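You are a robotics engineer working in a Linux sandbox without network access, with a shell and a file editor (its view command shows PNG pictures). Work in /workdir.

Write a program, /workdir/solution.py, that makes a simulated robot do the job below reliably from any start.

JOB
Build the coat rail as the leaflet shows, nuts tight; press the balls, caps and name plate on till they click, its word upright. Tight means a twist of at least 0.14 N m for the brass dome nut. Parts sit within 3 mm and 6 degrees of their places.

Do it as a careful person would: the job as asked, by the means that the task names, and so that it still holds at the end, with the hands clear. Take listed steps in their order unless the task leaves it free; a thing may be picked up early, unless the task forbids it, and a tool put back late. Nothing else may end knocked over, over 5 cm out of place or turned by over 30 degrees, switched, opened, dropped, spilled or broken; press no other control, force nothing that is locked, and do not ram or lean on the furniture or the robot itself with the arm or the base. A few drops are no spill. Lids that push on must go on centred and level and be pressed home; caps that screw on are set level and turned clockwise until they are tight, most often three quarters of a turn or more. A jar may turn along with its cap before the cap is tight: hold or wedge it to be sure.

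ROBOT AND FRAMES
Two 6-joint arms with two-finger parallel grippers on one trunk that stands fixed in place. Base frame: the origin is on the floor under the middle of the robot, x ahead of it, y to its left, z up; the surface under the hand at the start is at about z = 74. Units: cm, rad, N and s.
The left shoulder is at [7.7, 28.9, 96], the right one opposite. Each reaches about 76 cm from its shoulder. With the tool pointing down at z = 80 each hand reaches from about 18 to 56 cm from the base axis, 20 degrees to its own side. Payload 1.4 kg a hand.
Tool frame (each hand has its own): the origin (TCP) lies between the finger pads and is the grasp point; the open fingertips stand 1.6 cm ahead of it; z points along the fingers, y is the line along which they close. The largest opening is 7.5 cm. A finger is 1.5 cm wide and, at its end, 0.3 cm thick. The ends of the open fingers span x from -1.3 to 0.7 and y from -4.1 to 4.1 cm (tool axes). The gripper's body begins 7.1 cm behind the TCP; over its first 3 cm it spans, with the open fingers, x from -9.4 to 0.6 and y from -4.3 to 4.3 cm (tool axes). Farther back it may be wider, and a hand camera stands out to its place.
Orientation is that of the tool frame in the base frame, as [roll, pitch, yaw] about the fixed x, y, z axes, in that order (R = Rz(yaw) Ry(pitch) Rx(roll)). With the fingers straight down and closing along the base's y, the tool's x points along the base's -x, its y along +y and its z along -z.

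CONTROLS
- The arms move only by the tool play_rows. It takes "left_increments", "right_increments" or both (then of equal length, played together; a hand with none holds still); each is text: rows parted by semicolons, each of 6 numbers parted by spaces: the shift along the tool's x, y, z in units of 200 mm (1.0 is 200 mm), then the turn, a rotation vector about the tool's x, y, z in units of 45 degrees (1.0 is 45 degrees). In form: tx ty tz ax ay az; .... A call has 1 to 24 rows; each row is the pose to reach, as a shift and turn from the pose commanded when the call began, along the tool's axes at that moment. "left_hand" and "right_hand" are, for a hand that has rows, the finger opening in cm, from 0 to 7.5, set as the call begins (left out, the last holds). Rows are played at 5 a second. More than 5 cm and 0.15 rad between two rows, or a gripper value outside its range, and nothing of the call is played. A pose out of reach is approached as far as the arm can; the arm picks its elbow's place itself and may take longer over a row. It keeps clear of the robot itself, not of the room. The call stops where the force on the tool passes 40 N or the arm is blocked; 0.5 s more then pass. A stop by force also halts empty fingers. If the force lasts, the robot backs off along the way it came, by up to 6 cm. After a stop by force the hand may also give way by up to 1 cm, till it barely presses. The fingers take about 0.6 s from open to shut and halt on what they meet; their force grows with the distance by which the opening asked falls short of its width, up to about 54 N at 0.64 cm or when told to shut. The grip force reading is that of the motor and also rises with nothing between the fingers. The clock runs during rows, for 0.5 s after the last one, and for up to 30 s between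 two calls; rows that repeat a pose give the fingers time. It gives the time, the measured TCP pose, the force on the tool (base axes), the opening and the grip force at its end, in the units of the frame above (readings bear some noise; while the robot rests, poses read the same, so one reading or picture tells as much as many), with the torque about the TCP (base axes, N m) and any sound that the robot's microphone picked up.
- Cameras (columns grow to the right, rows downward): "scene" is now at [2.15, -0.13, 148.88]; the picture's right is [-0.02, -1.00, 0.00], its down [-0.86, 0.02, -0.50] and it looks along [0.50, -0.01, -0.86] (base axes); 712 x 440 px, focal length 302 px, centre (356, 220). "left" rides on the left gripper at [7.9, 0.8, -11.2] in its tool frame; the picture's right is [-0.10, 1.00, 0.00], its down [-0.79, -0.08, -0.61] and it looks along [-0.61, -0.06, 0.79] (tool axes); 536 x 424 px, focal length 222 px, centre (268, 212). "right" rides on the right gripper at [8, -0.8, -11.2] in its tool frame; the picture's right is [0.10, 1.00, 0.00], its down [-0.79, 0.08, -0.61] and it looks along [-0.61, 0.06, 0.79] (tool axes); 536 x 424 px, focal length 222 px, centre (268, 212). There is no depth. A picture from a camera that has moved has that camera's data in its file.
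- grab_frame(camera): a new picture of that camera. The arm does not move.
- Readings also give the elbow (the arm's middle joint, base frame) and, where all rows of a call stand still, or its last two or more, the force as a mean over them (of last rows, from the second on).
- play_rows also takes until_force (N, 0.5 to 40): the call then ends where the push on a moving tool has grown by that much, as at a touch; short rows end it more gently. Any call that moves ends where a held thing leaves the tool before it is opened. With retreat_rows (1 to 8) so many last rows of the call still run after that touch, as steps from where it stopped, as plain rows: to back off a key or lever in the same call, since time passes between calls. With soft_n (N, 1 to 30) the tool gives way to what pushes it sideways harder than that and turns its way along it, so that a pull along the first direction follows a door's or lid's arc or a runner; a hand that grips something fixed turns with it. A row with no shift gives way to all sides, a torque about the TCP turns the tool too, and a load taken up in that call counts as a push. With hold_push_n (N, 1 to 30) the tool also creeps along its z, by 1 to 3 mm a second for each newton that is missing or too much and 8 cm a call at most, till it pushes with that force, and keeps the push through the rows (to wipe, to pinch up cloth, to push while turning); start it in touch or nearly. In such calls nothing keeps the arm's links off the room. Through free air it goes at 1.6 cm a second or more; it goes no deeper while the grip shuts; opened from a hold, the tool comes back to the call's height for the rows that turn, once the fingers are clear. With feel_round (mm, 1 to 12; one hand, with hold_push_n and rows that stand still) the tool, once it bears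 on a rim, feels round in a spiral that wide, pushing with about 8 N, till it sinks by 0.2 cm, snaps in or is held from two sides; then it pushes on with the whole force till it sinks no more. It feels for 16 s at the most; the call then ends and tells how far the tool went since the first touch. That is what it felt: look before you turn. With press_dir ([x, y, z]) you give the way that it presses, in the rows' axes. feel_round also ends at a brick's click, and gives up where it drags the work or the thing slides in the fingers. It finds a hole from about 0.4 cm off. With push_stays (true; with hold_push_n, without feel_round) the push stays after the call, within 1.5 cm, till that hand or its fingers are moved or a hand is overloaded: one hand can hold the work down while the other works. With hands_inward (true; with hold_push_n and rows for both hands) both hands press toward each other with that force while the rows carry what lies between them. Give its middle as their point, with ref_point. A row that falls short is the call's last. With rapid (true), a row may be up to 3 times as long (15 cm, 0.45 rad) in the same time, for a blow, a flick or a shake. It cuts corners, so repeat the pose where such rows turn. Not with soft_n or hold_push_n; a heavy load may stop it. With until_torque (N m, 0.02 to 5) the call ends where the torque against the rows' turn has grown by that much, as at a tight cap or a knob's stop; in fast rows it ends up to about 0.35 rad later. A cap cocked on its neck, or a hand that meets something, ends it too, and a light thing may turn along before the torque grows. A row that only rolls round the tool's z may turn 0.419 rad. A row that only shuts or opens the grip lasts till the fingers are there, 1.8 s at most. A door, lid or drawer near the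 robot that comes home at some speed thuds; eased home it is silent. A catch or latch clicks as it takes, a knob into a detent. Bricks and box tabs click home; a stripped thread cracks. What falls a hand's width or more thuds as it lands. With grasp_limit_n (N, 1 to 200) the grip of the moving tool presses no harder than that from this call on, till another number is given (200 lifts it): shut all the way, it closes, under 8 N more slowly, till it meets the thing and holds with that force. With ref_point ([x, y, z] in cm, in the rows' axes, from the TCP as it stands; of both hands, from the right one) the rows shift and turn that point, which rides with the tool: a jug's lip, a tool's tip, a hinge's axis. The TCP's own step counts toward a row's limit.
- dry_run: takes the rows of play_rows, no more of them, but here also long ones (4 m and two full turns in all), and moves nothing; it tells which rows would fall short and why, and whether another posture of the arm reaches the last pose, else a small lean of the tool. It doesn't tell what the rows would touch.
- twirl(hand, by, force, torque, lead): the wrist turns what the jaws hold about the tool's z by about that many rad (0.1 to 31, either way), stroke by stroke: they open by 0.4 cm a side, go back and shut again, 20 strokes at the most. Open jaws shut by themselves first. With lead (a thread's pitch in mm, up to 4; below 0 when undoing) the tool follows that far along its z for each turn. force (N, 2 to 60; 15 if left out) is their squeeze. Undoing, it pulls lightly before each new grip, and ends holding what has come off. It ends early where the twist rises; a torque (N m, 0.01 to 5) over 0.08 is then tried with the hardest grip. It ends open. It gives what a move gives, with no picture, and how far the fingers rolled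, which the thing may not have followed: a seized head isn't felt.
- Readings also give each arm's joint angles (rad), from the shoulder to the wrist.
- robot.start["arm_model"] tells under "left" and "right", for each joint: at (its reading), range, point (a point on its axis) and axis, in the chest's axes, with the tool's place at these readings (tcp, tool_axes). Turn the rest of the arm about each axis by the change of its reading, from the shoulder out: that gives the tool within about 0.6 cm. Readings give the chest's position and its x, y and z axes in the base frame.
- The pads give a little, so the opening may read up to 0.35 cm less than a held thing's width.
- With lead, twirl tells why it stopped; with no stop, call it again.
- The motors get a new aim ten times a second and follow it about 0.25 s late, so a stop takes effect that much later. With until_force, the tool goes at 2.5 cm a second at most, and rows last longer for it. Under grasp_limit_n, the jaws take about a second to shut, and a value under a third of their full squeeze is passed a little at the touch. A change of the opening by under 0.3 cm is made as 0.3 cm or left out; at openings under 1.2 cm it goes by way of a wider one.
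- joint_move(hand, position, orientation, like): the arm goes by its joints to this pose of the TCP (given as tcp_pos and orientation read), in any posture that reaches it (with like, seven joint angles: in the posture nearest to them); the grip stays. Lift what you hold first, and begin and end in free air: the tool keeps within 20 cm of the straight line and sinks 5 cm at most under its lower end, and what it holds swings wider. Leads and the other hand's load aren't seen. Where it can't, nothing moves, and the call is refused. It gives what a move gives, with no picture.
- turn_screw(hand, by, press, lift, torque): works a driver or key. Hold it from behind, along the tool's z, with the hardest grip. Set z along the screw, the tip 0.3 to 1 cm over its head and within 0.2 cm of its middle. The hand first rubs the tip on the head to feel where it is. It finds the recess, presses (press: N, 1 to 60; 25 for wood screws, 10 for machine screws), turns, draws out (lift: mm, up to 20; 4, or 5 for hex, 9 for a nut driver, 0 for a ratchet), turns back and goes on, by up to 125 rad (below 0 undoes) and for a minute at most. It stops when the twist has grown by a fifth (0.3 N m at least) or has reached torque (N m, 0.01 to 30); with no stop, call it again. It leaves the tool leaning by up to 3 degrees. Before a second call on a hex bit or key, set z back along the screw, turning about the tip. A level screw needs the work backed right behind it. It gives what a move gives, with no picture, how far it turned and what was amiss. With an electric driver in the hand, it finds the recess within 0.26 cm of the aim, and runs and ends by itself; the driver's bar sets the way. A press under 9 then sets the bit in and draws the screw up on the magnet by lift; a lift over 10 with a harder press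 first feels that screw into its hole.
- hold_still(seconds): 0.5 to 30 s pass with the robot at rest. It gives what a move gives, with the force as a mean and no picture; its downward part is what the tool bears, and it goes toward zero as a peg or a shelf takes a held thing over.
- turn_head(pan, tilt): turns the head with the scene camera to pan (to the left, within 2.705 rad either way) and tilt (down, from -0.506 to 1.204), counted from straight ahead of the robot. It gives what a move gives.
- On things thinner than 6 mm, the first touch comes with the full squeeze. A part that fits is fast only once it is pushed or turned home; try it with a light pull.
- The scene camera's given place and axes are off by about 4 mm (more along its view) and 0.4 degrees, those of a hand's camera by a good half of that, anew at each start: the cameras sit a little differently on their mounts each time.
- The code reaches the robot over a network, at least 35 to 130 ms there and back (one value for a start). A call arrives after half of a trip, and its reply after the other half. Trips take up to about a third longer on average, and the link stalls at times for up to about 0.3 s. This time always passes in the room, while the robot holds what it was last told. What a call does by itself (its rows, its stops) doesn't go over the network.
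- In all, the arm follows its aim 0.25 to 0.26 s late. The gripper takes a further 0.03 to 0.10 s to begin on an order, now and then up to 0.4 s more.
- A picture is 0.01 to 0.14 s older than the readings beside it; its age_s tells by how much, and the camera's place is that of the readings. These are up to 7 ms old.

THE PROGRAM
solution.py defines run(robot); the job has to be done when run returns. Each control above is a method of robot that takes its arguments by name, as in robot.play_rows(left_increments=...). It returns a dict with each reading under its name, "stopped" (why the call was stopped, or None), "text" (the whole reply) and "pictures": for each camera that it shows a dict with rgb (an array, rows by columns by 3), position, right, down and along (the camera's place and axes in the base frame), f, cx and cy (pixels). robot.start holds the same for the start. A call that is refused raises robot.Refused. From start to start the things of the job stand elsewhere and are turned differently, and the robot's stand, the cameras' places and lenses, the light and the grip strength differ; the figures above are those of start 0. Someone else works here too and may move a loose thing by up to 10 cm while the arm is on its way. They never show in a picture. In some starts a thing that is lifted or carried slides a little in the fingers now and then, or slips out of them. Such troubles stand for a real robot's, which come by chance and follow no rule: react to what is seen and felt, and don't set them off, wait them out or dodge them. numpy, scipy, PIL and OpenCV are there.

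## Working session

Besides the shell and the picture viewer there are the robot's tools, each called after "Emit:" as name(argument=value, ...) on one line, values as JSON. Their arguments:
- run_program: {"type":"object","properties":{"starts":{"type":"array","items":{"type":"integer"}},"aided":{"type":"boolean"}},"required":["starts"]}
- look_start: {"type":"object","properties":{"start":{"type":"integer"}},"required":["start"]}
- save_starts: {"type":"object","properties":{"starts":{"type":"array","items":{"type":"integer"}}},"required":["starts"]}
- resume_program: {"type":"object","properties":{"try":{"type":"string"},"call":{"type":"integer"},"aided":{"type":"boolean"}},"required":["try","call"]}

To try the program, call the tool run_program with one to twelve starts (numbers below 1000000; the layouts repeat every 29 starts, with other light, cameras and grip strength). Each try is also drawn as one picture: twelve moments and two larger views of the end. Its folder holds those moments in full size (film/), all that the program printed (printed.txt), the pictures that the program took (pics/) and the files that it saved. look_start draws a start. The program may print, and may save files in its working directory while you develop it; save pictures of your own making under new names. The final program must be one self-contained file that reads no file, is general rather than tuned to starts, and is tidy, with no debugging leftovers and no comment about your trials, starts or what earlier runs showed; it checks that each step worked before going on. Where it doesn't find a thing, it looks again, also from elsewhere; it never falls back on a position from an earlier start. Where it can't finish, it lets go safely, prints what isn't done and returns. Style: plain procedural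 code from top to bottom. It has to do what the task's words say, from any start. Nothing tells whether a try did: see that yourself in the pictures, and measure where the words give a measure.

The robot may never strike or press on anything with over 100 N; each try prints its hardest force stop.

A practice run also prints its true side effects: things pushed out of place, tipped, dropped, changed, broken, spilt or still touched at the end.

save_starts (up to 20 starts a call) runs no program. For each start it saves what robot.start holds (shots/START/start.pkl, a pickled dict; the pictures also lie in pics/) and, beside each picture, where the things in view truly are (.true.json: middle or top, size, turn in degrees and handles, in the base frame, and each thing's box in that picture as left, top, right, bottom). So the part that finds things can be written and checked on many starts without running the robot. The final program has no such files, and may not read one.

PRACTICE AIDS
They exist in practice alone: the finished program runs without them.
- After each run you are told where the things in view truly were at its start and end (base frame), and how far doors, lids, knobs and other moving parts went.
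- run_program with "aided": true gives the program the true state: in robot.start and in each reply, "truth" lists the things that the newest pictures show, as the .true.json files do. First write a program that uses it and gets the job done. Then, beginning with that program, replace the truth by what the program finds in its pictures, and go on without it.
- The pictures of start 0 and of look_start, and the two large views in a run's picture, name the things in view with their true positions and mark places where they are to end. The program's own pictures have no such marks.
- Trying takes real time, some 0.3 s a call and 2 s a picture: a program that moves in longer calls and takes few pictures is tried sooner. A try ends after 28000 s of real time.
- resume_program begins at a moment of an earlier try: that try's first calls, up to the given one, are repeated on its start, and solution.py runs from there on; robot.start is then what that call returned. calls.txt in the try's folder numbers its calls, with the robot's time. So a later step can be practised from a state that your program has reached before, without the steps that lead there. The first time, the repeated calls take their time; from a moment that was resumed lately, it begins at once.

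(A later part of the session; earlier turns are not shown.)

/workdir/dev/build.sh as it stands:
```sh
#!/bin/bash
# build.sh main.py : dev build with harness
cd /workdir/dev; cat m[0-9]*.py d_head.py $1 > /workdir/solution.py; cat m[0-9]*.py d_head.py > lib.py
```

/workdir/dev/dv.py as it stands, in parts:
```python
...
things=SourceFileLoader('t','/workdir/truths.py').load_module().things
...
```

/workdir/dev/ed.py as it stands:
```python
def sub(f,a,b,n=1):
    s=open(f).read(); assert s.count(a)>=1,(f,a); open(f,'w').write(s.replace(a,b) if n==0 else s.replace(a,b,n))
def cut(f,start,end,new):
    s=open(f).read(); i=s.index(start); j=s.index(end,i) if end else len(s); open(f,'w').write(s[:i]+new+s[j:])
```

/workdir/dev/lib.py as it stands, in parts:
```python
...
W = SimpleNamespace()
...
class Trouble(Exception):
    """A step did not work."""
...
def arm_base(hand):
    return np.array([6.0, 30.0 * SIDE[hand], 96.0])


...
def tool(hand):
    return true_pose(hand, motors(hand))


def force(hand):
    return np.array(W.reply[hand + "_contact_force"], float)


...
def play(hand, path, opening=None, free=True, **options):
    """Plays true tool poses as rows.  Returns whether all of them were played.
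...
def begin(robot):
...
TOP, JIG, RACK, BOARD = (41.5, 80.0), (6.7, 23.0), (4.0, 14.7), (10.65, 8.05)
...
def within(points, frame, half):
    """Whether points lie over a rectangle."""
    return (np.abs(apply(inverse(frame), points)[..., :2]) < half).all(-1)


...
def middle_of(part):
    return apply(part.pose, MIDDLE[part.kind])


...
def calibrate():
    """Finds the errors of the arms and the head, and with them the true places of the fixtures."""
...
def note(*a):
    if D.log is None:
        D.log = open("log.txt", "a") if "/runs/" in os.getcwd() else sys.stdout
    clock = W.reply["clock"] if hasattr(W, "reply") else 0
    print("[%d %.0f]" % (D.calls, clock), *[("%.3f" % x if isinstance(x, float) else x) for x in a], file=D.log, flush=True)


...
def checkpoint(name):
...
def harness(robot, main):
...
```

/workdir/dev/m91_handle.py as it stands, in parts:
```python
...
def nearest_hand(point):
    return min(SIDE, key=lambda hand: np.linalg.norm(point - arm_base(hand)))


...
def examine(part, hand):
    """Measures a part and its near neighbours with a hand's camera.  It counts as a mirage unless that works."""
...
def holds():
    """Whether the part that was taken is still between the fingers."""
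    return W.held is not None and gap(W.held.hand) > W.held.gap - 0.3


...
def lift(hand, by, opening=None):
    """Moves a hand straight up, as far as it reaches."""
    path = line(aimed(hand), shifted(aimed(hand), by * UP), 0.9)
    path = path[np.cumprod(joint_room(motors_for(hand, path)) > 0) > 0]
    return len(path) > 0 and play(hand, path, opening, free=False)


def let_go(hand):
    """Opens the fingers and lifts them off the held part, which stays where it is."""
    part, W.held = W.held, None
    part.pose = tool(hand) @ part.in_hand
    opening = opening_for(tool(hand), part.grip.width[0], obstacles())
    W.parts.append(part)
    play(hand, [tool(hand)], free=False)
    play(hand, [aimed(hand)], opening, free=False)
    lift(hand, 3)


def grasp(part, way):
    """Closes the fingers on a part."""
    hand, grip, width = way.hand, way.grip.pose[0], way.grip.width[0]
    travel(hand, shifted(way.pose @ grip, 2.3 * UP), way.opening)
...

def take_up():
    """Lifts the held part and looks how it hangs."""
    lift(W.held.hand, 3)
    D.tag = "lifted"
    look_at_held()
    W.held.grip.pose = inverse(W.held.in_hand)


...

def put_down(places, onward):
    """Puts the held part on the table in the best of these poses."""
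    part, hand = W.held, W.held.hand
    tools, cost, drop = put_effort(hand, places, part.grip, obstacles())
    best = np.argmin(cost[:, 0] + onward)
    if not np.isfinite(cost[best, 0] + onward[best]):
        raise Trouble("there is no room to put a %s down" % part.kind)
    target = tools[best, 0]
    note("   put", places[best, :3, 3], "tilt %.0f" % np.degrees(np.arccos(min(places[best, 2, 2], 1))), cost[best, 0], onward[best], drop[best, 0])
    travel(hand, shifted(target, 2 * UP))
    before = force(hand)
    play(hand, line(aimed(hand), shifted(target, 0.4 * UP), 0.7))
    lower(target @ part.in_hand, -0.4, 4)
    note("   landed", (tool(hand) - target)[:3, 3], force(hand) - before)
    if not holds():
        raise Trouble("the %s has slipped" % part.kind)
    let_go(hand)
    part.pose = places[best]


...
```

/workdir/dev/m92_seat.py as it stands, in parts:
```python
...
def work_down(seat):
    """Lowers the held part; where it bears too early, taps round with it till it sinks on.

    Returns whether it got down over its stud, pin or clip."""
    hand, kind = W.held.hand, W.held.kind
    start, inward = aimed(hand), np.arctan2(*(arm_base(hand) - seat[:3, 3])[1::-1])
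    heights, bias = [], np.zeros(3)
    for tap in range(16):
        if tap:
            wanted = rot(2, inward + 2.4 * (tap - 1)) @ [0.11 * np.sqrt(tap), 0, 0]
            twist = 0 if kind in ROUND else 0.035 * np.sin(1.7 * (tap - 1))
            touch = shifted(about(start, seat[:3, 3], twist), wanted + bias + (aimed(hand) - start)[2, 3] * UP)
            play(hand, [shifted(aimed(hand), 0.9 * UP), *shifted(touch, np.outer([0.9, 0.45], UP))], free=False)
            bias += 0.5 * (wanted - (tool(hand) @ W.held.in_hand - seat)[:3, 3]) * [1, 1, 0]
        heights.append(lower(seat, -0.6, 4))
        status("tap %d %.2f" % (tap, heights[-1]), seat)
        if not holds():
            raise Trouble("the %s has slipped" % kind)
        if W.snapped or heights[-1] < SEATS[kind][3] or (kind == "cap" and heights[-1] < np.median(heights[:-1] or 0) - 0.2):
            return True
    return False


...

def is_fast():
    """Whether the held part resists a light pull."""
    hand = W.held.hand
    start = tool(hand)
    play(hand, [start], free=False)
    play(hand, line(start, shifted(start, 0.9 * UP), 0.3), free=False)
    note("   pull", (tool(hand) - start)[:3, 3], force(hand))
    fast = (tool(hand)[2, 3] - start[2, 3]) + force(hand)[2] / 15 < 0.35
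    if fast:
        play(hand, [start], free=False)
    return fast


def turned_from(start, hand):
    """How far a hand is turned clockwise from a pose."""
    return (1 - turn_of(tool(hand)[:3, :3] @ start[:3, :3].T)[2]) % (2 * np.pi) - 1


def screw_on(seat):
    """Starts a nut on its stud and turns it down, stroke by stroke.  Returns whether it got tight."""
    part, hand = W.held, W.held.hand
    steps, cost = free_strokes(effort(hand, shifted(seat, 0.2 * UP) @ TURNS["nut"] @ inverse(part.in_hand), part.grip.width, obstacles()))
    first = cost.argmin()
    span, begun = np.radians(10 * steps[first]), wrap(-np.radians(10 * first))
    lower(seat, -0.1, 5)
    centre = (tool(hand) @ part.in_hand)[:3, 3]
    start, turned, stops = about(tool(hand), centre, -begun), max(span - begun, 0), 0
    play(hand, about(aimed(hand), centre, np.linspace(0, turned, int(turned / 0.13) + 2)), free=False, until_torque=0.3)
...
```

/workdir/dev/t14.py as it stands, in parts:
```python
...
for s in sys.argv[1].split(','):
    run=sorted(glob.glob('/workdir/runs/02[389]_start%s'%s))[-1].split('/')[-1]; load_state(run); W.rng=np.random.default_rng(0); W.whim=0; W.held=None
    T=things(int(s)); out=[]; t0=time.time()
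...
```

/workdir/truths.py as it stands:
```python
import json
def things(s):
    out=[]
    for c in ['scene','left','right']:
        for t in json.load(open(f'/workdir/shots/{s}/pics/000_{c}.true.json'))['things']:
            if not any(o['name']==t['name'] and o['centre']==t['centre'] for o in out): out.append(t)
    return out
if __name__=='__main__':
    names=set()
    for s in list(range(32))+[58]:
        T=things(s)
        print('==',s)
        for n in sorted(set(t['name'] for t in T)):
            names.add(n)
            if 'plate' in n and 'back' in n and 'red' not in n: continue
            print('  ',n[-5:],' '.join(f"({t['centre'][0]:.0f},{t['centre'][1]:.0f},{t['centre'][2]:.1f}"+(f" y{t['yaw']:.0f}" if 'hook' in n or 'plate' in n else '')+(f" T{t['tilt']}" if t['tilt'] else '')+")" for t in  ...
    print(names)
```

View /workdir/v/a.png

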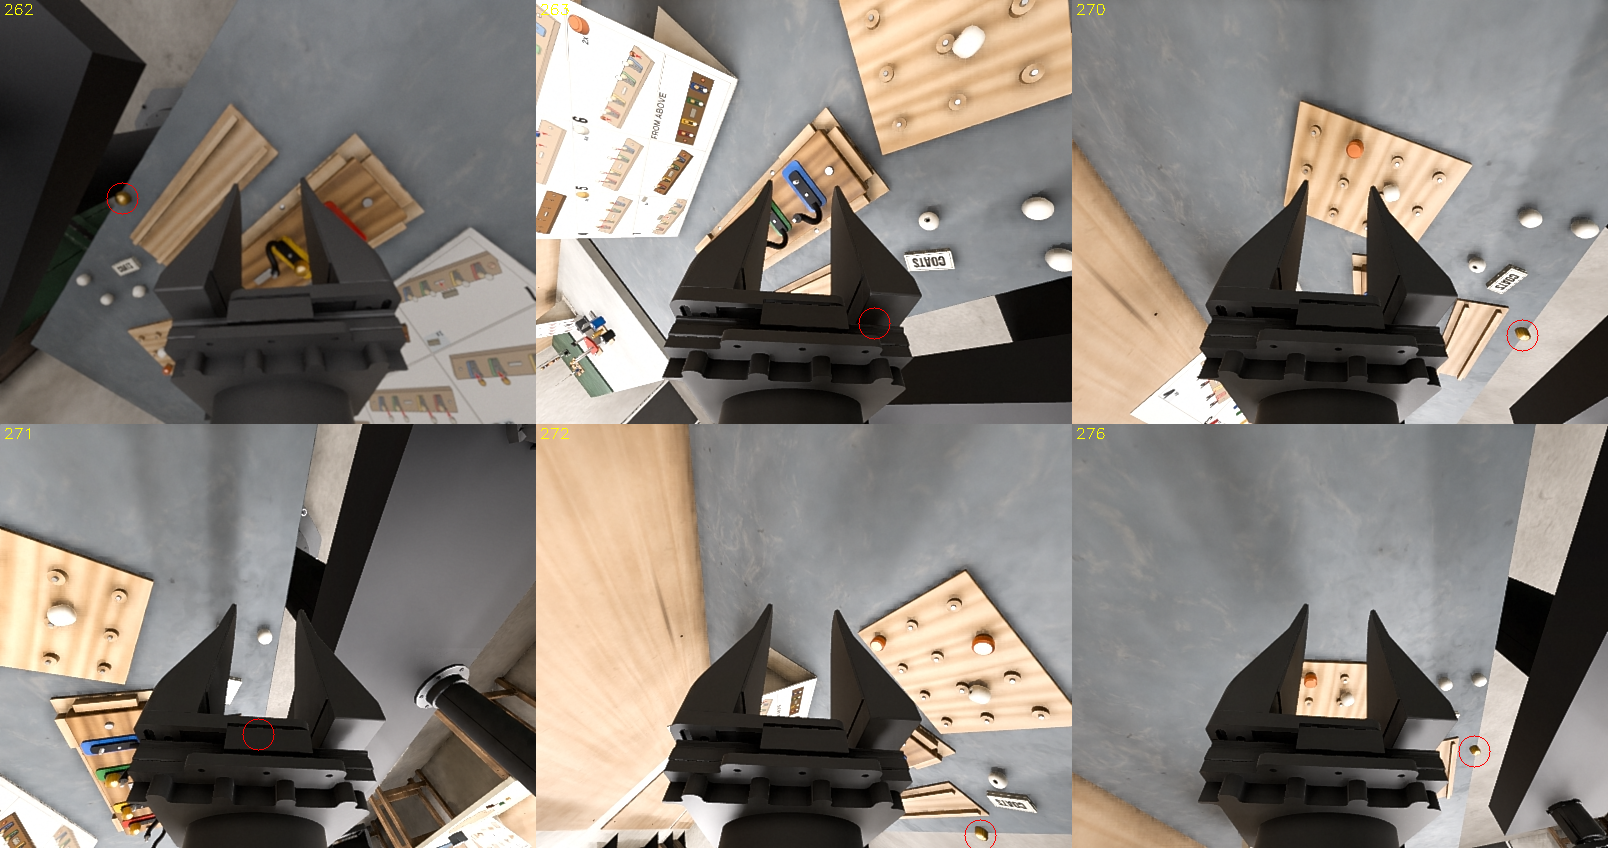

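```bash
cd /workdir/dev; sed -n '/^\[1[3-9][0-9] /p' ../runs/032_start2/log.txt | grep -v "lower\|held\|hover" | cut -c1-165 | head -30; python3 -c "
from dv import *
print([(a['centre'],a['tilt']) for a in things(2) if 'nut' in a['name']])"; echo; grep -n "pull\|TROUBLE\|started\|>>" ../runs/032_start3/log.txt | cut -c1-190 | head -40
```

```text
[133 218]    rail [ 0.017 -0.016 -0.07 ] 0.001 [0.386 0.47  0.525] [-1.906 -3.912  5.591]
[135 221]    over [-0.019  0.005  0.046] 0.692
[137 223]    down [-0.03   0.024  0.016] [-0.6 -0.5  1. ]
[138 225]    shut 3.300 3.360
[158 240]    tap 0 0.39 [-0.042 -0.107  0.39 ] F [1.1 0.4 5. ] T [-0.15  0.16  0.01] gap 3.300
[167 250]    rail [0.033 0.006 0.031] 0.003 [0.58  0.571 0.518] [-1.047 -1.834  1.531]
[167 250] check plate 1 [ 0.026 -0.038 -0.025] [-0.005 -0.012  0.003] [0.705 0.68  0.691]
[167 250]       truth [44.6, 36.5, 76.8] err [-0.02  0.05  0.07] yaw -90.000 tilt 0
[167 250] CHECKPOINT done plate 1 call 167 cpu 44 real 436
[175 274] examine left green [27.672 19.747 75.7  ] -> [27.556 19.745 75.773] tilt 2 yaw -1 [0.747 0.662 0.644]
[175 274]       truth [27.6, 19.7, 75.7] err [-0.04  0.05  0.07] yaw -91.000 tilt 0
[175 274] ASIDE nut [27.79  17.219 75.45 ]
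[181 282] examine left nut [27.79  17.219 75.45 ] -> [28.389 16.952 76.344] tilt 89 yaw -8 [0.117 0.041 0.109]
[181 282]       truth [19.1, 21.9, 74.9] err [ 9.29 -4.95  1.44] yaw -130.000 tilt 0
[181 282] TROUBLE a nut is not where it was seen
[188 294]    rail [ 0.027  0.095 -0.022] 0.005 [0.424 0.457 0.292] [-0.193  0.31  -2.782]
[188 294] check plate 2 [ 0.139 -0.111 -0.202] [-0.009  0.014 -0.02 ] [0.02  0.046 0.014]
[188 294]       truth [44.6, 36.5, 76.8] err [  0.15 -12.93  -0.14] yaw -90.000 tilt 0
[196 315] examine left green [27.672 19.747 75.7  ] -> [27.584 19.751 75.785] tilt 2 yaw -1 [0.649 0.212 0.6  ]
[196 315]       truth [27.6, 19.7, 75.7] err [-0.02  0.05  0.08] yaw -91.000 tilt 0
[196 315] plan left direct 0.892 4.860 yaw -1 pitch -11 [3.36]
[([34.4, -11.3, 74.9], 0), ([25.5, 0.9, 74.9], 0), ([52.9, -5.5, 75.7], 0)]

248:[370 483] TROUBLE the plate is not held fit for its seat
683:[1003 1354] TROUBLE a hook does not go on
945:[1287 1625] TROUBLE a hook does not go on
1158:[1533 1870] TROUBLE the hook does not sit in its place
1233:[1658 2073]    started 2.79 0.17 [0.128 0.195 0.461] F [-2.7  0.2  4.1] T [-0.02 -0.13  0.03] gap 2.040
1234:[1660 2075]    pull [ 0.099 -0.044  0.292] [-2.1 -0.4 -7.5]
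1247:[1687 2180]    >> play_rows {'rapid': True, 'until_torque': 0.14, 'left_hand': 0.0} ['stopped in row 11 (left hand): the torque grew by the amount asked; the commanded pose is now the m
1249:[1690 2188]    >> play_rows {'until_torque': 0.2} ['stopped in row 3 (left hand): the torque grew by the amount asked; the commanded pose is now the measured one']
1251:[1693 2191]    >> play_rows {'until_torque': 0.2} ['stopped in row 3 (left hand): the torque grew by the amount asked; the commanded pose is now the measured one']
1279:[1738 2262]    started 2.79 0.00 [0.044 0.08  0.403] F [-4.5  1.1  3.2] T [-0.03 -0.3   0.06] gap 2.070
1280:[1740 2264]    pull [-0.023 -0.035  0.232] [ -2.3   0.5 -10.4]
1293:[1767 2365]    >> play_rows {'rapid': True, 'until_torque': 0.14, 'left_hand': 0.0} ['stopped in row 10 (left hand): the torque grew by the amount asked; the commanded pose is now the m
1295:[1770 2373]    >> play_rows {'until_torque': 0.2} ['stopped in row 3 (left hand): the torque grew by the amount asked; the commanded pose is now the measured one']
1297:[1773 2376]    >> play_rows {'until_torque': 0.2} ['stopped in row 3 (left hand): the torque grew by the amount asked; the commanded pose is now the measured one']
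1326:[1820 2444]    started 2.44 0.00 [0.328 0.149 0.523] F [-0.9  2.   4.3] T [0.15 0.12 0.06] gap 2.040
1327:[1822 2446]    pull [0.119 0.095 0.289] [ -1.6  -0.4 -10.7]
1328:[1825 2450]    >> play_rows {'rapid': True, 'until_torque': 0.14, 'left_hand': 0.0} ['stopped in row 11 (left hand): the torque grew by the amount asked; the commanded pose is now the m
1330:[1825 2452] TROUBLE a nut has come off
1337:[1843 2481] TROUBLE a nut has moved
1349:[1872 2527]    started 2.79 1.05 [ 0.443 -0.003  0.453] F [ 4.7 -1.1  6.2] T [0.12 0.4  0.01] gap 2.100
1350:[1874 2529]    pull [0.1   0.002 0.172] [-0.4  0.8 -9.7]
1362:[1899 2621]    >> play_rows {'rapid': True, 'until_torque': 0.14, 'left_hand': 0.0} ['stopped in row 12 (left hand): the torque grew by the amount asked; the commanded pose is now the m
1364:[1902 2629]    >> play_rows {'until_torque': 0.2} ['stopped in row 3 (left hand): the torque grew by the amount asked; the commanded pose is now the measured one']
1366:[1905 2633]    >> play_rows {'until_torque': 0.2} ['stopped in row 3 (left hand): the torque grew by the amount asked; the commanded pose is now the measured one']
1406:[1975 2745]    started 1.40 -0.17 [0.249 0.114 0.654] F [-1.1  0.6  6.1] T [-0.01 -0.01  0.03] gap 2.070
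1407:[1977 2747]    pull [-0.082 -0.031  0.515] [ 1.4  0.4 -0.6]
1429:[2000 2767]    started 2.27 -0.17 [-0.935  0.411 -0.313] F [ 4.1 -3.1 -8.7] T [0.23 0.23 0.03] gap 2.100
1430:[2002 2769]    pull [ 1.671 -0.633  1.031] [ 4.8 -2.4  1.4]
1445:[2018 2788]    started 2.09 -0.35 [-0.172  0.162  0.191] F [-0.6  0.4 -0.1] T [0.01 0.03 0.01] gap 2.070
1446:[2020 2790]    pull [ 0.765 -0.357  0.725] [ 2.7 -0.6 -1. ]
1447:[2020 2790] TROUBLE a nut does not go on
1449:[2022 2791]    >> play_rows {} ['stopped in row 14 (left hand): the force on the tool passed its limit at 43 N (the readings are from after the stop); the commanded pose is now the meas
1450:[2022 2795] TROUBLE in recover the arm was stopped on its way
1538:[2149 2970]    started 1.92 -0.17 [0.305 0.238 0.241] F [ 0.  -0.6 -0.7] T [-0.02  0.04  0.03] gap 2.040
1539:[2151 2972]    pull [ 0.397 -0.217  0.855] [ 3.8 -2.3  2.5]
1553:[2166 2984]    >> play_rows {'until_torque': 0.3} ['stopped in row 16 (left hand): the torque grew by the amount asked; the commanded pose is now the measured one']
1554:[2166 2988]    started 2.09 -0.17 [ 0.559 -0.343  0.907] F [-0.4  0.   0. ] T [ 0.01  0.14 -0.04] gap 2.070
1555:[2168 2990]    pull [-0.03   0.009  0.311] [ 0.9 -0.4 -3.5]
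1557:[2171 2997] TROUBLE a nut has come off
1568:[2194 3032]    >> play_rows {'until_torque': 0.3} ['stopped in row 7 (left hand): the torque grew by the amount asked; the commanded pose is now the measured one']
```

```bash
cd /workdir/dev; sed -n '1400,1432p' ../runs/032_start3/log.txt | cut -c1-165; sed -n '1324,1338p' ../runs/032_start3/log.txt | cut -c1-165;  grep -h "pull" ../runs/03[2]_start*/log.txt ../runs/029_start*/log.txt | sed 's/\[/ /g; s/\]/ /g' | awk '{printf "%.2f/%.0f ", $6,$9}' | tr ' ' '\n' | sort -t/ -k2 -n | tr '\n' ' '
```

```text
[1970 2738]    hover [-0.061 -0.023  1.063] [-0.037 -0.237  0.034] 0.252 yaw 40 pitch 20
[1970 2738] CHECKPOINT hover nut 3 call 1970 cpu 215 real 5043
[1971 2739]    lower 0.200 [-0.009 -0.021  0.864] [ 2.8 -1.1  0.5]
[1972 2740]    lower 0.400 [-0.089 -0.014  0.785] [-2.3  1.6  4.1]
[1973 2741]    lower 0.600 [-0.058 -0.001  0.76 ] [-1.1  1.   4.8]
[1974 2742]    lower 0.800 [-0.068  0.031  0.731] [-1.1  0.3  8.2]
[1975 2745]    started 1.40 -0.17 [0.249 0.114 0.654] F [-1.1  0.6  6.1] T [-0.01 -0.01  0.03] gap 2.070
[1977 2747]    pull [-0.082 -0.031  0.515] [ 1.4  0.4 -0.6]
[1979 2748]    held [ 0.029  0.001 -0.03 ] [-0.     0.001  0.   ] [0.489] 2.070
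[1982 2753]    held [ 0.008  0.003 -0.039] [-0.     0.001  0.   ] [0.554] 2.070
[1982 2753]    hover [0.107 0.282 2.016] [-0.031 -0.292  0.122] 0.266 yaw 40 pitch 20
[1984 2754]    held [ 0.021  0.001 -0.035] [-0.     0.001  0.   ] [0.542] 2.070
[1984 2754]    hover [0.053 0.016 1.685] [-0.068 -0.29   0.045] 0.259 yaw 41 pitch 20
[1986 2755]    held [ 0.031 -0.001 -0.032] [-0.     0.002  0.   ] [0.584] 2.070
[1986 2755]    hover [-0.067 -0.008  1.363] [-0.065 -0.263  0.041] 0.255 yaw 40 pitch 20
[1988 2756]    held [ 0.041 -0.002 -0.039] [-0.     0.002  0.   ] [0.565] 2.070
[1988 2756]    hover [-0.069 -0.128  1.061] [-0.029 -0.13   0.032] 0.246 yaw 40 pitch 20
[1990 2757]    held [ 0.021  0.006 -0.037] [-0.     0.001  0.   ] [0.582] 2.070
[1990 2757]    hover [-0.096 -0.105  1.58 ] [ 0.042 -0.029  0.069] 0.262 yaw 41 pitch 20
[1992 2758]    held [ 0.016  0.002 -0.036] [-0.     0.001  0.   ] [0.565] 2.070
[1992 2758]    hover [-0.148 -0.065  1.529] [ 0.047 -0.032  0.075] 0.260 yaw 41 pitch 20
[1994 2759]    held [ 0.02   0.001 -0.036] [-0.     0.001  0.   ] [0.58] 2.070
[1994 2759]    hover [-0.008 -0.016  1.402] [ 0.014 -0.038  0.051] 0.256 yaw 41 pitch 20
[1996 2760]    held [ 0.04   0.003 -0.039] [0.    0.002 0.   ] [0.547] 2.070
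[1996 2760]    hover [ 0.027 -0.011  1.088] [ 0.002 -0.025  0.029] 0.251 yaw 41 pitch 20
[1996 2760] CHECKPOINT hover nut 3 call 1996 cpu 216 real 5091
[1997 2761]    lower 0.200 [ 0.027 -0.041  0.872] [ 0.4 -0.1  1.1]
[1998 2762]    lower 0.400 [-0.041  0.042  0.753] [-0.4 -1.3  2.7]
[1999 2762]    lower 0.600 [-0.031  0.042  0.721] [-1.6  0.   5.9]
[2000 2767]    started 2.27 -0.17 [-0.935  0.411 -0.313] F [ 4.1 -3.1 -8.7] T [0.23 0.23 0.03] gap 2.100
[2002 2769]    pull [ 1.671 -0.633  1.031] [ 4.8 -2.4  1.4]
[2004 2770]    held [ 0.055 -0.006 -0.079] [-0.     0.002  0.   ] [0.411] 2.070
[2007 2777]    held [ 0.003  0.011 -0.073] [ 0. -0. -0.] [0.064] 2.070
[1818 2438]    lower 0.600 [-0.078 -0.111  0.589] [-0.6  0.6  0.3]
[1819 2439]    lower 0.800 [-0.098 -0.101  0.549] [ 0.8 -0.5  6. ]
[1820 2444]    started 2.44 0.00 [0.328 0.149 0.523] F [-0.9  2.   4.3] T [0.15 0.12 0.06] gap 2.040
[1822 2446]    pull [0.119 0.095 0.289] [ -1.6  -0.4 -10.7]
[1825 2450]    >> play_rows {'rapid': True, 'until_torque': 0.14, 'left_hand': 0.0} ['stopped in row 11 (left hand): the torque grew by the amount asked; the command
[1825 2452]    stroke 2.4 1.37 False [-1.618  1.438  0.45 ] F [ 1.7 -0.1  2.7] T [0.01 0.06 0.01] gap 0.000
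[1825 2452] TROUBLE a nut has come off
[1832 2461]    rail [ 0.156 -0.167 -0.025] 0.006 [0.528 0.493 0.276] [ 0.612 -6.561  3.494]
[1832 2461] check nut 2 [ 0.169 -0.016  0.474] [ 0.025  0.036 -0.   ] [0.404 0.201 0.465]
[1832 2461]       truth [50.8, 18.4, 78.9] err [ 0.66 -0.24 -0.09] yaw 79.000 tilt 0
[1835 2467] plan left direct 2.984 3.640 yaw -10 pitch 8 [2.14]
[1841 2477]    rail [ 0.16  -0.036 -0.17 ] 0.001 [0.368 0.372 0.284] [-1.16  -2.976  3.691]
[1843 2481]    over [-0.019 -0.044 -0.004] 0.015
[1843 2481] TROUBLE a nut has moved
[1850 2490]    rail [0.156 0.042 0.017] 0.001 [0.031 0.045 0.537] [-1.353  2.053 -1.521]
0.23/-12 0.33/-12 0.14/-11 0.21/-11 0.21/-11 0.22/-11 0.24/-11 0.24/-11 0.25/-11 0.25/-11 0.26/-11 0.27/-11 0.27/-11 0.28/-11 0.29/-11 0.29/-11 0.33/-11 0.34/-11 0.36/-11 0.36/-11 0.17/-10 0.17/-10 0.19/-10 0.19/-10 0.21/-10 0.23/-10 0.23/-10 0.24/-10 0.24/-10 0.27/-10 0.28/-10 0.29/-10 0.30/-10 0.33/-10 0.37/-10 0.37/-10 0.38/-10 0.49/-10 0.53/-10 0.18/-9 0.21/-9 0.22/-9 0.23/-9 0.24/-9 0.24/-9 0.28/-9 0.28/-9 0.29/-9 0.29/-9 0.30/-9 0.31/-9 0.32/-9 0.32/-9 0.32/-9 0.33/-9 0.34/-9 0.35/-9 0.36/-9 0.38/-9 0.38/-9 0.39/-9 0.40/-9 0.54/-9 0.22/-8 0.23/-8 0.28/-8 0.29/-8 0.29/-8 0.29/-8 0.31/-8 0.32/-8 0.34/-8 0.34/-8 0.35/-8 0.39/-8 0.39/-8 0.39/-8 0.40/-8 0.40/-8 0.40/-8 0.46/-8 0.50/-8 0.28/-7 0.30/-6 0.31/-6 0.33/-6 0.31/-4 0.68/-2 0.72/-2 0.52/-1 0.62/-1 0.64/-1 0.65/-1 0.72/-1 0.83/-1 0.57/-0 0.74/0 1.03/1 0.85/2 
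```

```bash
cd /workdir/dev; export OMP_NUM_THREADS=1 OPENBLAS_NUM_THREADS=1; python3 - <<'E'
from ed import *
cut('m92_seat.py','def is_fast():','def turned_from(','')
sub('m91_handle.py','''def take_up():
    """Lifts the held part and looks how it hangs."""
    lift(W.held.hand, 3)
''','''def is_fast():
    """Whether the held part resists a light pull; if not, it is left a little higher."""
    hand = W.held.hand
    start = tool(hand)
    play(hand, [start], free=False)
    for _ in range(2):
        lift(hand, 0.8)
        note("   pull", (tool(hand) - start)[:3, 3], force(hand))
        if force(hand)[2] < -4.5:
            play(hand, [start], free=False)
            return True
    return False


def lift_off():
    """Lifts the held part, unless it hangs on the rail, which lies loose in its jig."""
    hand = W.held.hand
    if within(tool(hand)[:3, 3], W.rail, JIG) and (W.snapped or is_fast()):
        let_go(hand)
        raise Trouble("a %s is stuck on the rail" % W.parts[-1].kind)
    lift(hand, 3)


def take_up():
    """Lifts the held part and looks how it hangs."""
    lift_off()
''')
sub('m93_run.py','''    lift(hand, 3)
    if not holds():
        W.held = None
        return
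    part = W.held
''','''    if not holds():
        W.held = None
        lift(hand, 3)
        return
    part = W.held
''')
sub('m93_run.py','''    try:
        put_down(''','''    try:
        lift_off()
        put_down(''')
E
grep -n "def recover" -A28 m93_run.py | head -40
cat > x12.py <<'E'

def main(robot):
    begin(robot)
    calibrate()
    checkpoint("calibrated")
    for part in list(W.parts):
        c = middle_of(part); hand = nearest_hand(c)
        if np.linalg.norm((c - arm_base(hand))[:2]) > 63:
            try:
                examine(part, hand)
            except Trouble as e:
                note("TROUBLE", e)
    checkpoint("examined")

def run(robot):
    harness(robot, main)
E
./build.sh x12.py
```

```text
10:def recover():
11-    """Frees the hand after a mishap; what it still holds goes on the table."""
12-    hand = W.working
13-    if hand is None:
14-        return
15-    W.lost = tool(hand)[:3, 3]
16-    if not holds():
17-        W.held = None
18-        lift(hand, 3)
19-        return
20-    part = W.held
21-    spots, crowding = free_spots(part.kind, obstacles())
22-    rests = rot(2, np.radians(np.arange(0, 360, 15)))[:, None] @ np.array(RESTS[part.kind])
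23-    places = resting(part.kind, rests, spots[:, None, None])
24-    try:
25-        lift_off()
26-        put_down(places.reshape(-1, 4, 4), (crowding[:, None, None] - places[..., 2, 2]).ravel())
27-    except Trouble as trouble:
28-        note("TROUBLE in recover", trouble)
29-        if holds():
30-            lower(pose(TABLE * UP), -2, 4)
31-            let_go(hand)
32-        W.held = None
33-
34-
35-def fit_part(kind, index, part):
36-    """Fits a part to its seat: the one that already lies there, or else a loose one."""
37-    seat, view = W.rail @ on_rail(kind, index), look_from_head()
38-    W.parts = find_parts(view)
```

Emit:
run_program(starts=[9,10,20,16,1,8], aided=true)

```text
start 9: the program ran to its end; ended at 147 s after 82 calls; force stops 0; side effects: none; picture: runs/034_start9/film.png
truly, at the start (base frame, cm): red back plate middle [48.0, 10.5, 75.7], turned -90.0 degrees; swan neck hook middle [57.6, 38.1, 77.3], turned -90.0 degrees; yellow back plate middle [48.0, 24.5, 75.7], turned -90.0 degrees; swan neck hook middle [79.7, 41.4, 77.3], turned 12.0 degrees; green back plate middle [48.0, 3.5, 75.7], turned -90.0 degrees; swan neck hook middle [73.5, 42.2, 77.3], turned 16.0 degrees; blue back plate middle [48.0, 17.5, 75.7], turned -90.0 degrees; swan neck hook middle [62.2, 49.4, 77.3], turned 71.0 degrees; brass dome nut middle [41.8, -15.6, 74.9], turned -138.0 degrees; white ball middle [43.5, -6.9, 75.0], turned -169.0 degrees; brass dome nut middle [66.2, -28.8, 75.7], turned -125.0 degrees; white ball middle [47.3, -3.8, 75.0], turned 89.0 degrees; brass dome nut middle [75.1, -31.7, 74.9], turned 73.0 degrees; white ball middle [52.8, -10.3, 75.0], turned -160.0 degrees; brass dome nut middle [40.7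, 0.5, 74.9], turned -44.0 degrees; white ball middle [51.0, -26.1, 75.9], turned -138.0 degrees
truly, at the end (base frame, cm): red back plate middle [48.0, 10.5, 75.7], turned -90.0 degrees; swan neck hook middle [57.6, 38.1, 77.3], turned -90.0 degrees; yellow back plate middle [48.0, 24.5, 75.7], turned -90.0 degrees; swan neck hook middle [79.7, 41.4, 77.3], turned 12.0 degrees; green back plate middle [48.0, 3.5, 75.7], turned -90.0 degrees; swan neck hook middle [73.5, 42.2, 77.3], turned 16.0 degrees; blue back plate middle [48.0, 17.5, 75.7], turned -90.0 degrees; swan neck hook middle [62.2, 49.4, 77.3], turned 71.0 degrees; brass dome nut middle [41.8, -15.6, 74.9], turned -138.0 degrees; white ball middle [43.5, -6.9, 75.0], turned -169.0 degrees; brass dome nut middle [66.2, -28.8, 75.7], turned -125.0 degrees; white ball middle [47.3, -3.8, 75.0], turned 89.0 degrees; brass dome nut middle [75.1, -31.7, 74.9], turned 73.0 degrees; white ball middle [52.8, -10.3, 75.0], turned -160.0 degrees; brass dome nut middle [40.7, 0.5, 74.9], turned -44.0 degrees; white ball middle [51.0, -26.1, 75.9], turned -138.0 degrees

start 10: the program ran to its end; ended at 146 s after 84 calls; force stops 0; side effects: none; picture: runs/034_start10/film.png
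truly, at the start (base frame, cm): red back plate middle [42.7, 15.9, 75.7], turned -91.0 degrees; swan neck hook middle [80.1, 47.1, 77.3], turned -48.0 degrees; yellow back plate middle [42.9, 29.9, 75.7], turned -91.0 degrees; swan neck hook middle [38.8, 45.2, 77.3], turned 123.0 degrees; green back plate middle [42.6, 8.9, 75.7], turned -91.0 degrees; swan neck hook middle [55.1, 56.6, 77.3], turned 38.0 degrees; blue back plate middle [42.8, 22.9, 75.7], turned -91.0 degrees; swan neck hook middle [42.1, 53.9, 77.3], turned 105.0 degrees; brass dome nut middle [53.6, -21.9, 75.7], turned -54.0 degrees; white ball middle [40.2, 2.6, 75.1], turned 165.0 degrees; brass dome nut middle [70.2, -22.1, 74.9], turned -1.0 degrees; white ball middle [61.2, -30.0, 75.9], turned 12.0 degrees; brass dome nut middle [45.1, -10.3, 74.9], turned -163.0 degrees; white ball middle [47.7, 4.9, 75.2], turned -146.0 degrees; brass dome nut middle [42.4, -33.2, 74.9], turned 87.0 degrees; white ball middle [44.9, 8.8, 76.9], turned -45.0 degrees
truly, at the end (base frame, cm): red back plate middle [42.7, 15.9, 75.7], turned -91.0 degrees; swan neck hook middle [80.1, 47.1, 77.3], turned -48.0 degrees; yellow back plate middle [42.9, 29.9, 75.7], turned -91.0 degrees; swan neck hook middle [38.8, 45.2, 77.3], turned 123.0 degrees; green back plate middle [42.6, 8.9, 75.7], turned -91.0 degrees; swan neck hook middle [55.1, 56.6, 77.3], turned 38.0 degrees; blue back plate middle [42.8, 22.9, 75.7], turned -91.0 degrees; swan neck hook middle [42.1, 53.9, 77.3], turned 105.0 degrees; brass dome nut middle [53.6, -21.9, 75.7], turned -54.0 degrees; white ball middle [40.2, 2.6, 75.1], turned 165.0 degrees; brass dome nut middle [70.2, -22.1, 74.9], turned -1.0 degrees; white ball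 middle [61.2, -30.0, 75.9], turned 12.0 degrees; brass dome nut middle [45.1, -10.3, 74.9], turned -163.0 degrees; white ball middle [47.7, 4.9, 75.2], turned -146.0 degrees; brass dome nut middle [42.4, -33.2, 74.9], turned 87.0 degrees; white ball middle [44.9, 8.8, 76.9], turned -45.0 degrees

start 20: the program ran to its end; ended at 169 s after 101 calls; force stops 0; side effects: none; picture: runs/034_start20/film.png
truly, at the start (base frame, cm): red back plate middle [48.1, 15.3, 75.7], turned -80.0 degrees; swan neck hook middle [68.4, 43.3, 77.3], turned -66.0 degrees; yellow back plate middle [45.7, 29.1, 75.7], turned -80.0 degrees; swan neck hook middle [52.8, 47.3, 77.3], turned -81.0 degrees; green back plate middle [49.4, 8.4, 75.7], turned -80.0 degrees; swan neck hook middle [52.5, 40.8, 77.3], turned -89.0 degrees; blue back plate middle [46.9, 22.2, 75.7], turned -80.0 degrees; swan neck hook middle [45.2, 51.8, 77.3], turned -8.0 degrees; brass dome nut middle [47.7, -2.6, 74.9], turned 154.0 degrees; white ball middle [69.9, -34.2, 75.0], turned 80.0 degrees; brass dome nut middle [46.8, -31.2, 74.9], turned -100.0 degrees; white ball middle [57.3, -10.8, 75.0], turned 53.0 degrees; brass dome nut middle [43.2, -8.0, 74.9], turned 133.0 degrees; white ball middle [75.2, -15.7, 75.0], turned 144.0 degrees; brass dome nut middle [51.2, -33.8, 74.9], turned 0.0 degrees; white ball middle [51.2, -30.0, 75.0], turned -165.0 degrees
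truly, at the end (base frame, cm): red back plate middle [48.1, 15.3, 75.7], turned -80.0 degrees; swan neck hook middle [68.4, 43.3, 77.3], turned -66.0 degrees; yellow back plate middle [45.7, 29.1, 75.7], turned -80.0 degrees; swan neck hook middle [52.8, 47.3, 77.3], turned -81.0 degrees; green back plate middle [49.4, 8.4, 75.7], turned -80.0 degrees; swan neck hook middle [52.5, 40.8, 77.3], turned -89.0 degrees; blue back plate middle [46.9, 22.2, 75.7], turned -80.0 degrees; swan neck hook middle [45.2, 51.8, 77.3], turned -8.0 degrees; brass dome nut middle [47.7, -2.6, 74.9], turned 154.0 degrees; white ball middle [57.3, -10.8, 75.0], turned 53.0 degrees; brass dome nut middle [43.2, -8.0, 74.9], turned 133.0 degrees; white ball middle [75.2, -15.7, 75.0], turned 144.0 degrees; copper cover cap middle [69.9, -14.9, 76.3], turned -90.0 degrees; name plate middle [76.3, 15.9, 74.5], turned -117.0 degrees; nut board middle [61.5, -20.5, 75.0], turned -90.0 degrees; oak rail middle [64.0, 15.0, 76.4], turned -90.0 degrees

start 16: the program ran to its end; ended at 128 s after 75 calls; force stops 0; side effects: none; picture: runs/034_start16/film.png
truly, at the start (base frame, cm): red back plate middle [31.2, 21.0, 75.7], turned -101.0 degrees; swan neck hook middle [42.7, 58.6, 77.3], turned 155.0 degrees; yellow back plate middle [33.9, 34.8, 75.7], turned -101.0 degrees; swan neck hook middle [59.2, 57.1, 77.3], turned 110.0 degrees; green back plate middle [29.9, 14.2, 75.7], turned -101.0 degrees; swan neck hook middle [33.9, 67.2, 77.3], turned 132.0 degrees; blue back plate middle [32.5, 27.9, 75.7], turned -101.0 degrees; swan neck hook middle [29.6, 55.4, 77.3], turned -162.0 degrees; brass dome nut middle [30.5, 15.3, 76.7], turned -10.0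 degrees; white ball middle [57.9, 5.2, 75.0], turned 55.0 degrees; brass dome nut middle [27.3, -2.4, 74.9], turned -175.0 degrees; white ball middle [50.1, -1.9, 75.0], turned 115.0 degrees; brass dome nut middle [61.4, -12.8, 74.9], turned 98.0 degrees; white ball middle [33.3, 3.5, 75.0], turned -112.0 degrees; brass dome nut middle [36.2, -19.1, 75.7], turned 73.0 degrees; white ball middle [34.7, -23.6, 75.0], turned -114.0 degrees
truly, at the end (base frame, cm): red back plate middle [31.2, 21.0, 75.7], turned -101.0 degrees; swan neck hook middle [42.7, 58.6, 77.3], turned 155.0 degrees; yellow back plate middle [33.9, 34.8, 75.7], turned -101.0 degrees; swan neck hook middle [59.2, 57.1, 77.3], turned 110.0 degrees; green back plate middle [29.9, 14.2, 75.7], turned -101.0 degrees; swan neck hook middle [33.9, 67.2, 77.3], turned 132.0 degrees; blue back plate middle [32.5, 27.9, 75.7], turned -101.0 degrees; swan neck hook middle [29.6, 55.4, 77.3], turned -162.0 degrees; brass dome nut middle [30.5, 15.3, 76.7], turned -10.0 degrees; white ball middle [57.9, 5.2, 75.0], turned 55.0 degrees; brass dome nut middle [27.3, -2.4, 74.9], turned -175.0 degrees; white ball middle [50.1, -1.9, 75.0], turned 115.0 degrees; brass dome nut middle [61.4, -12.8, 74.9], turned 98.0 degrees; white ball middle [33.3, 3.5, 75.0], turned -112.0 degrees; brass dome nut middle [36.2, -19.1, 75.7], turned 73.0 degrees; white ball middle [34.7, -23.6, 75.0], turned -114.0 degrees

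start 1: the program ran to its end; ended at 148 s after 83 calls; force stops 0; side effects: none; picture: runs/034_start1/film.png
truly, at the start (base frame, cm): red back plate middle [36.9, 14.2, 75.7], turned -93.0 degrees; swan neck hook middle [34.2, 42.4, 77.3], turned 47.0 degrees; yellow back plate middle [37.6, 28.2, 75.7], turned -93.0 degrees; swan neck hook middle [38.9, 63.1, 77.3], turned 2.0 degrees; green back plate middle [36.5, 7.2, 75.7], turned -93.0 degrees; swan neck hook middle [37.3, 51.4, 77.3], turned -136.0 degrees; blue back plate middle [37.2, 21.2, 75.7], turned -93.0 degrees; swan neck hook middle [56.9, 51.5, 77.3], turned -177.0 degrees; brass dome nut middle [45.8, 12.0, 74.9], turned 116.0 degrees; white ball middle [51.5, -29.0, 75.0], turned 72.0 degrees; brass dome nut middle [30.5, -8.6, 74.9], turned -130.0 degrees; white ball middle [56.9, -5.1, 75.0], turned -17.0 degrees; brass dome nut middle [39.8, -4.6, 74.9], turned 73.0 degrees; white ball middle [41.2, -26.9, 75.0], turned 115.0 degrees; brass dome nut middle [43.0, 7.2, 74.9], turned -142.0 degrees; white ball middle [69.7, -10.9, 75.0], turned -158.0 degrees
truly, at the end (base frame, cm): red back plate middle [36.9, 14.2, 75.7], turned -93.0 degrees; swan neck hook middle [34.2, 42.4, 77.3], turned 47.0 degrees; yellow back plate middle [37.6, 28.2, 75.7], turned -93.0 degrees; swan neck hook middle [38.9, 63.1, 77.3], turned 2.0 degrees; green back plate middle [36.5, 7.2, 75.7], turned -93.0 degrees; swan neck hook middle [37.3, 51.4, 77.3], turned -136.0 degrees; blue back plate middle [37.2, 21.2, 75.7], turned -93.0 degrees; swan neck hook middle [56.9, 51.5, 77.3], turned -177.0 degrees; brass dome nut middle [45.8, 12.0, 74.9], turned 116.0 degrees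; brass dome nut middle [30.5, -8.6, 74.9], turned -130.0 degrees; white ball middle [56.9, -5.1, 75.0], turned -17.0 degrees; brass dome nut middle [39.8, -4.6, 74.9], turned 73.0 degrees; brass dome nut middle [43.0, 7.2, 74.9], turned -142.0 degrees; white ball middle [69.7, -10.9, 75.0], turned -158.0 degrees; copper cover cap middle [54.7, -22.6, 76.3], turned -90.0 degrees; copper cover cap middle [60.3, -11.4, 76.3], turned -90.0 degrees

start 8: the program ran to its end; ended at 138 s after 82 calls; force stops 0; side effects: none; picture: runs/034_start8/film.png
truly, at the start (base frame, cm): red back plate middle [32.0, 28.9, 75.7], turned -92.0 degrees; swan neck hook middle [31.3, 56.5, 77.3], turned -29.0 degrees; yellow back plate middle [32.6, 42.9, 75.7], turned -92.0 degrees; swan neck hook middle [40.6, 65.4, 77.3], turned -124.0 degrees; green back plate middle [31.7, 21.9, 75.7], turned -92.0 degrees; blue back plate middle [32.3, 35.9, 75.7], turned -92.0 degrees; swan neck hook middle [55.5, 61.1, 77.3], turned 60.0 degrees; brass dome nut middle [51.7, -4.7, 75.7], turned -30.0 degrees; white ball middle [40.5, -19.6, 75.0], turned 28.0 degrees; brass dome nut middle [47.8, -18.2, 74.9], turned -9.0 degrees; white ball middle [61.7, -2.4, 75.0], turned 162.0 degrees; brass dome nut middle [64.7, 7.9, 74.8], turned -59.0 degrees; white ball middle [25.9, 3.9, 75.0], turned -101.0 degrees; brass dome nut middle [27.6, -2.0, 74.9], turned -78.0 degrees; white ball middle [39.5, 22.3, 75.0], turned 73.0 degrees; copper cover cap middle [47.8, -11.8, 76.3], turned -88.0 degrees
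truly, at the end (base frame, cm): red back plate middle [32.0, 28.9, 75.7], turned -92.0 degrees; swan neck hook middle [31.3, 56.5, 77.3], turned -29.0 degrees; yellow back plate middle [32.6, 42.9, 75.7], turned -92.0 degrees; swan neck hook middle [40.6, 65.4, 77.3], turned -124.0 degrees; green back plate middle [31.7, 21.9, 75.7], turned -92.0 degrees; swan neck hook middle [30.3, 71.0, 77.3], turned 101.0 degrees; swan neck hook middle [55.5, 61.1, 77.3], turned 60.0 degrees; brass dome nut middle [51.7, -4.7, 75.7], turned -30.0 degrees; white ball middle [40.5, -19.6, 75.0], turned 28.0 degrees; brass dome nut middle [47.8, -18.2, 74.9], turned -9.0 degrees; white ball middle [61.7, -2.4, 75.0], turned 162.0 degrees; brass dome nut middle [64.7, 7.9, 74.8], turned -59.0 degrees; white ball middle [25.9, 3.9, 75.0], turned -101.0 degrees; brass dome nut middle [27.6, -2.0, 74.9], turned -78.0 degrees; white ball middle [39.5, 22.3, 75.0], turned 73.0 degrees; copper cover cap middle [47.8, -11.8, 76.3], turned -88.0 degrees
```

```bash
cd /workdir/dev; export OMP_NUM_THREADS=1 OPENBLAS_NUM_THREADS=1
for s in 9 10 20 16 1 8; do echo == $s; grep "examine \|truth\|TROUBLE" ../runs/034_start$s/log.txt | cut -d' ' -f3- | cut -c1-130; done
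sed -i "s#02\[389\]_start#03[34]_start#; s#load_state(run); W.rng#load_state(run,-1); W.rng#" t14.py; python3 t14.py 9,10,20,1,8
```

```text
== 9
examine left hook [73.266 42.25  77.   ] -> [73.464 42.454 77.011] tilt 1 yaw 106 [0.61  0.546 0.538]
      truth [73.5, 42.2, 77.3] err [-0.04  0.25 -0.29] yaw 16.000 tilt 0
examine right nut [ 75.215 -31.616  74.85 ] -> [ 74.839 -31.684  74.849] tilt 0 yaw -0 [0.663 0.591 0.634]
      truth [75.1, -31.7, 74.9] err [-0.26  0.02 -0.05] yaw 73.000 tilt 0
== 10
examine left hook [80.216 46.83  77.   ] -> [80.369 47.076 76.799] tilt 1 yaw 43 [0.543 0.595 0.587]
      truth [80.1, 47.1, 77.3] err [ 0.27 -0.02 -0.5 ] yaw -48.000 tilt 0
examine right nut [ 70.305 -22.132  74.85 ] -> [ 70.097 -22.234  74.801] tilt 0 yaw -0 [0.63  0.66  0.654]
      truth [70.2, -22.1, 74.9] err [-0.1  -0.13 -0.1 ] yaw -1.000 tilt 0
== 20
examine left name [76.694 16.011 74.5  ] -> [76.451 15.77  74.49 ] tilt 0 yaw -28 [0.931 0.912 0.931]
examine left hook [68.468 43.117 77.   ] -> [68.566 43.293 77.066] tilt 0 yaw 24 [0.471 0.505 0.421]
      truth [68.4, 43.3, 77.3] err [ 0.17 -0.01 -0.23] yaw -66.000 tilt 0
examine right ball [ 70.114 -34.295  75.01 ] -> [ 69.875 -34.105  75.049] tilt 0 yaw 0 [0.523 0.224 0.521]
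      truth [69.9, -34.2, 75.0] err [-0.02  0.1   0.05] yaw 80.000 tilt 0
examine right ball [ 75.632 -15.884  75.01 ] -> [ 75.204 -15.889  75.053] tilt 0 yaw 0 [0.414 0.614 0.55 ]
      truth [75.2, -15.7, 75.0] err [ 0.   -0.19  0.05] yaw 144.000 tilt 0
examine right cap [ 69.926 -15.096  76.337] -> [ 69.896 -14.956  76.314] tilt 0 yaw -0 [0.552 0.626 0.551]
== 16
examine left hook [23.135 93.431 77.   ] -> [20.725 92.715 76.971] tilt 3 yaw 0 [0.025 0.016 0.057]
      truth [33.9, 67.2, 77.3] err [-13.18  25.52  -0.33] yaw 132.000 tilt 0
TROUBLE a hook is not where it was seen
== 1
examine left name [66.616  2.239 74.5  ] -> [66.482  2.01  74.256] tilt 0 yaw 14 [0.941 0.907 0.935]
examine right ball [ 69.891 -11.054  75.01 ] -> [ 69.582 -11.001  74.972] tilt 0 yaw -0 [0.483 0.325 0.522]
      truth [69.7, -10.9, 75.0] err [-0.12 -0.1  -0.03] yaw -158.000 tilt 0
== 8
examine left name [68.587  3.2   74.5  ] -> [72.573  4.719 74.223] tilt 0 yaw 107 [0.143 0.088 0.144]
TROUBLE a name is not where it was seen
examine left nut [65.056  7.82  74.85 ] -> [64.712  7.914 74.961] tilt 180 yaw 172 [0.587 0.444 0.563]
      truth [64.7, 7.9, 74.8] err [0.01 0.01 0.16] yaw -59.000 tilt 180
9 rail 64,10 plate3:R50(3.7) hook3: FAIL(57,-66 T95 Y0) nut0:L30(6.3) nut1: FAIL(42,-16 T0 Y0) nut2: FAIL(66,-29 T0 Y0) nut3:[aside cap] FAIL(75,-32 T0 Y0) name0: FAIL(46,-14 T0 Y96) 2s
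10 rail 59,15 plate2:[aside ball]L30(0.2) hook1: FAIL(82,49 T1 Y43) nut0:L20(3.9) nut1:RL20(4.1) nut2:RL30(6.1) nut3: FAIL(42,-33 T0 Y0) name0: FAIL(44,-4 T0 Y120) 4s
20 rail 64,15 plate3:L50(3.9) nut0:L30(5.6) nut1:L30(35.0) nut2: FAIL(47,-31 T0 Y0) nut3: FAIL(51,-34 T0 Y0) ball1: FAIL(75,-16 T0 Y0) name0: FAIL(76,16 T0 Y-28) 1s
1 rail 54,20 nut0:L20(3.4) nut2:L20(3.4) nut3:L30(5.2) name0: FAIL(66,2 T0 Y14) 2s
8 rail 49,30 name0: FAIL(69,3 T0 Y168) 4s
```

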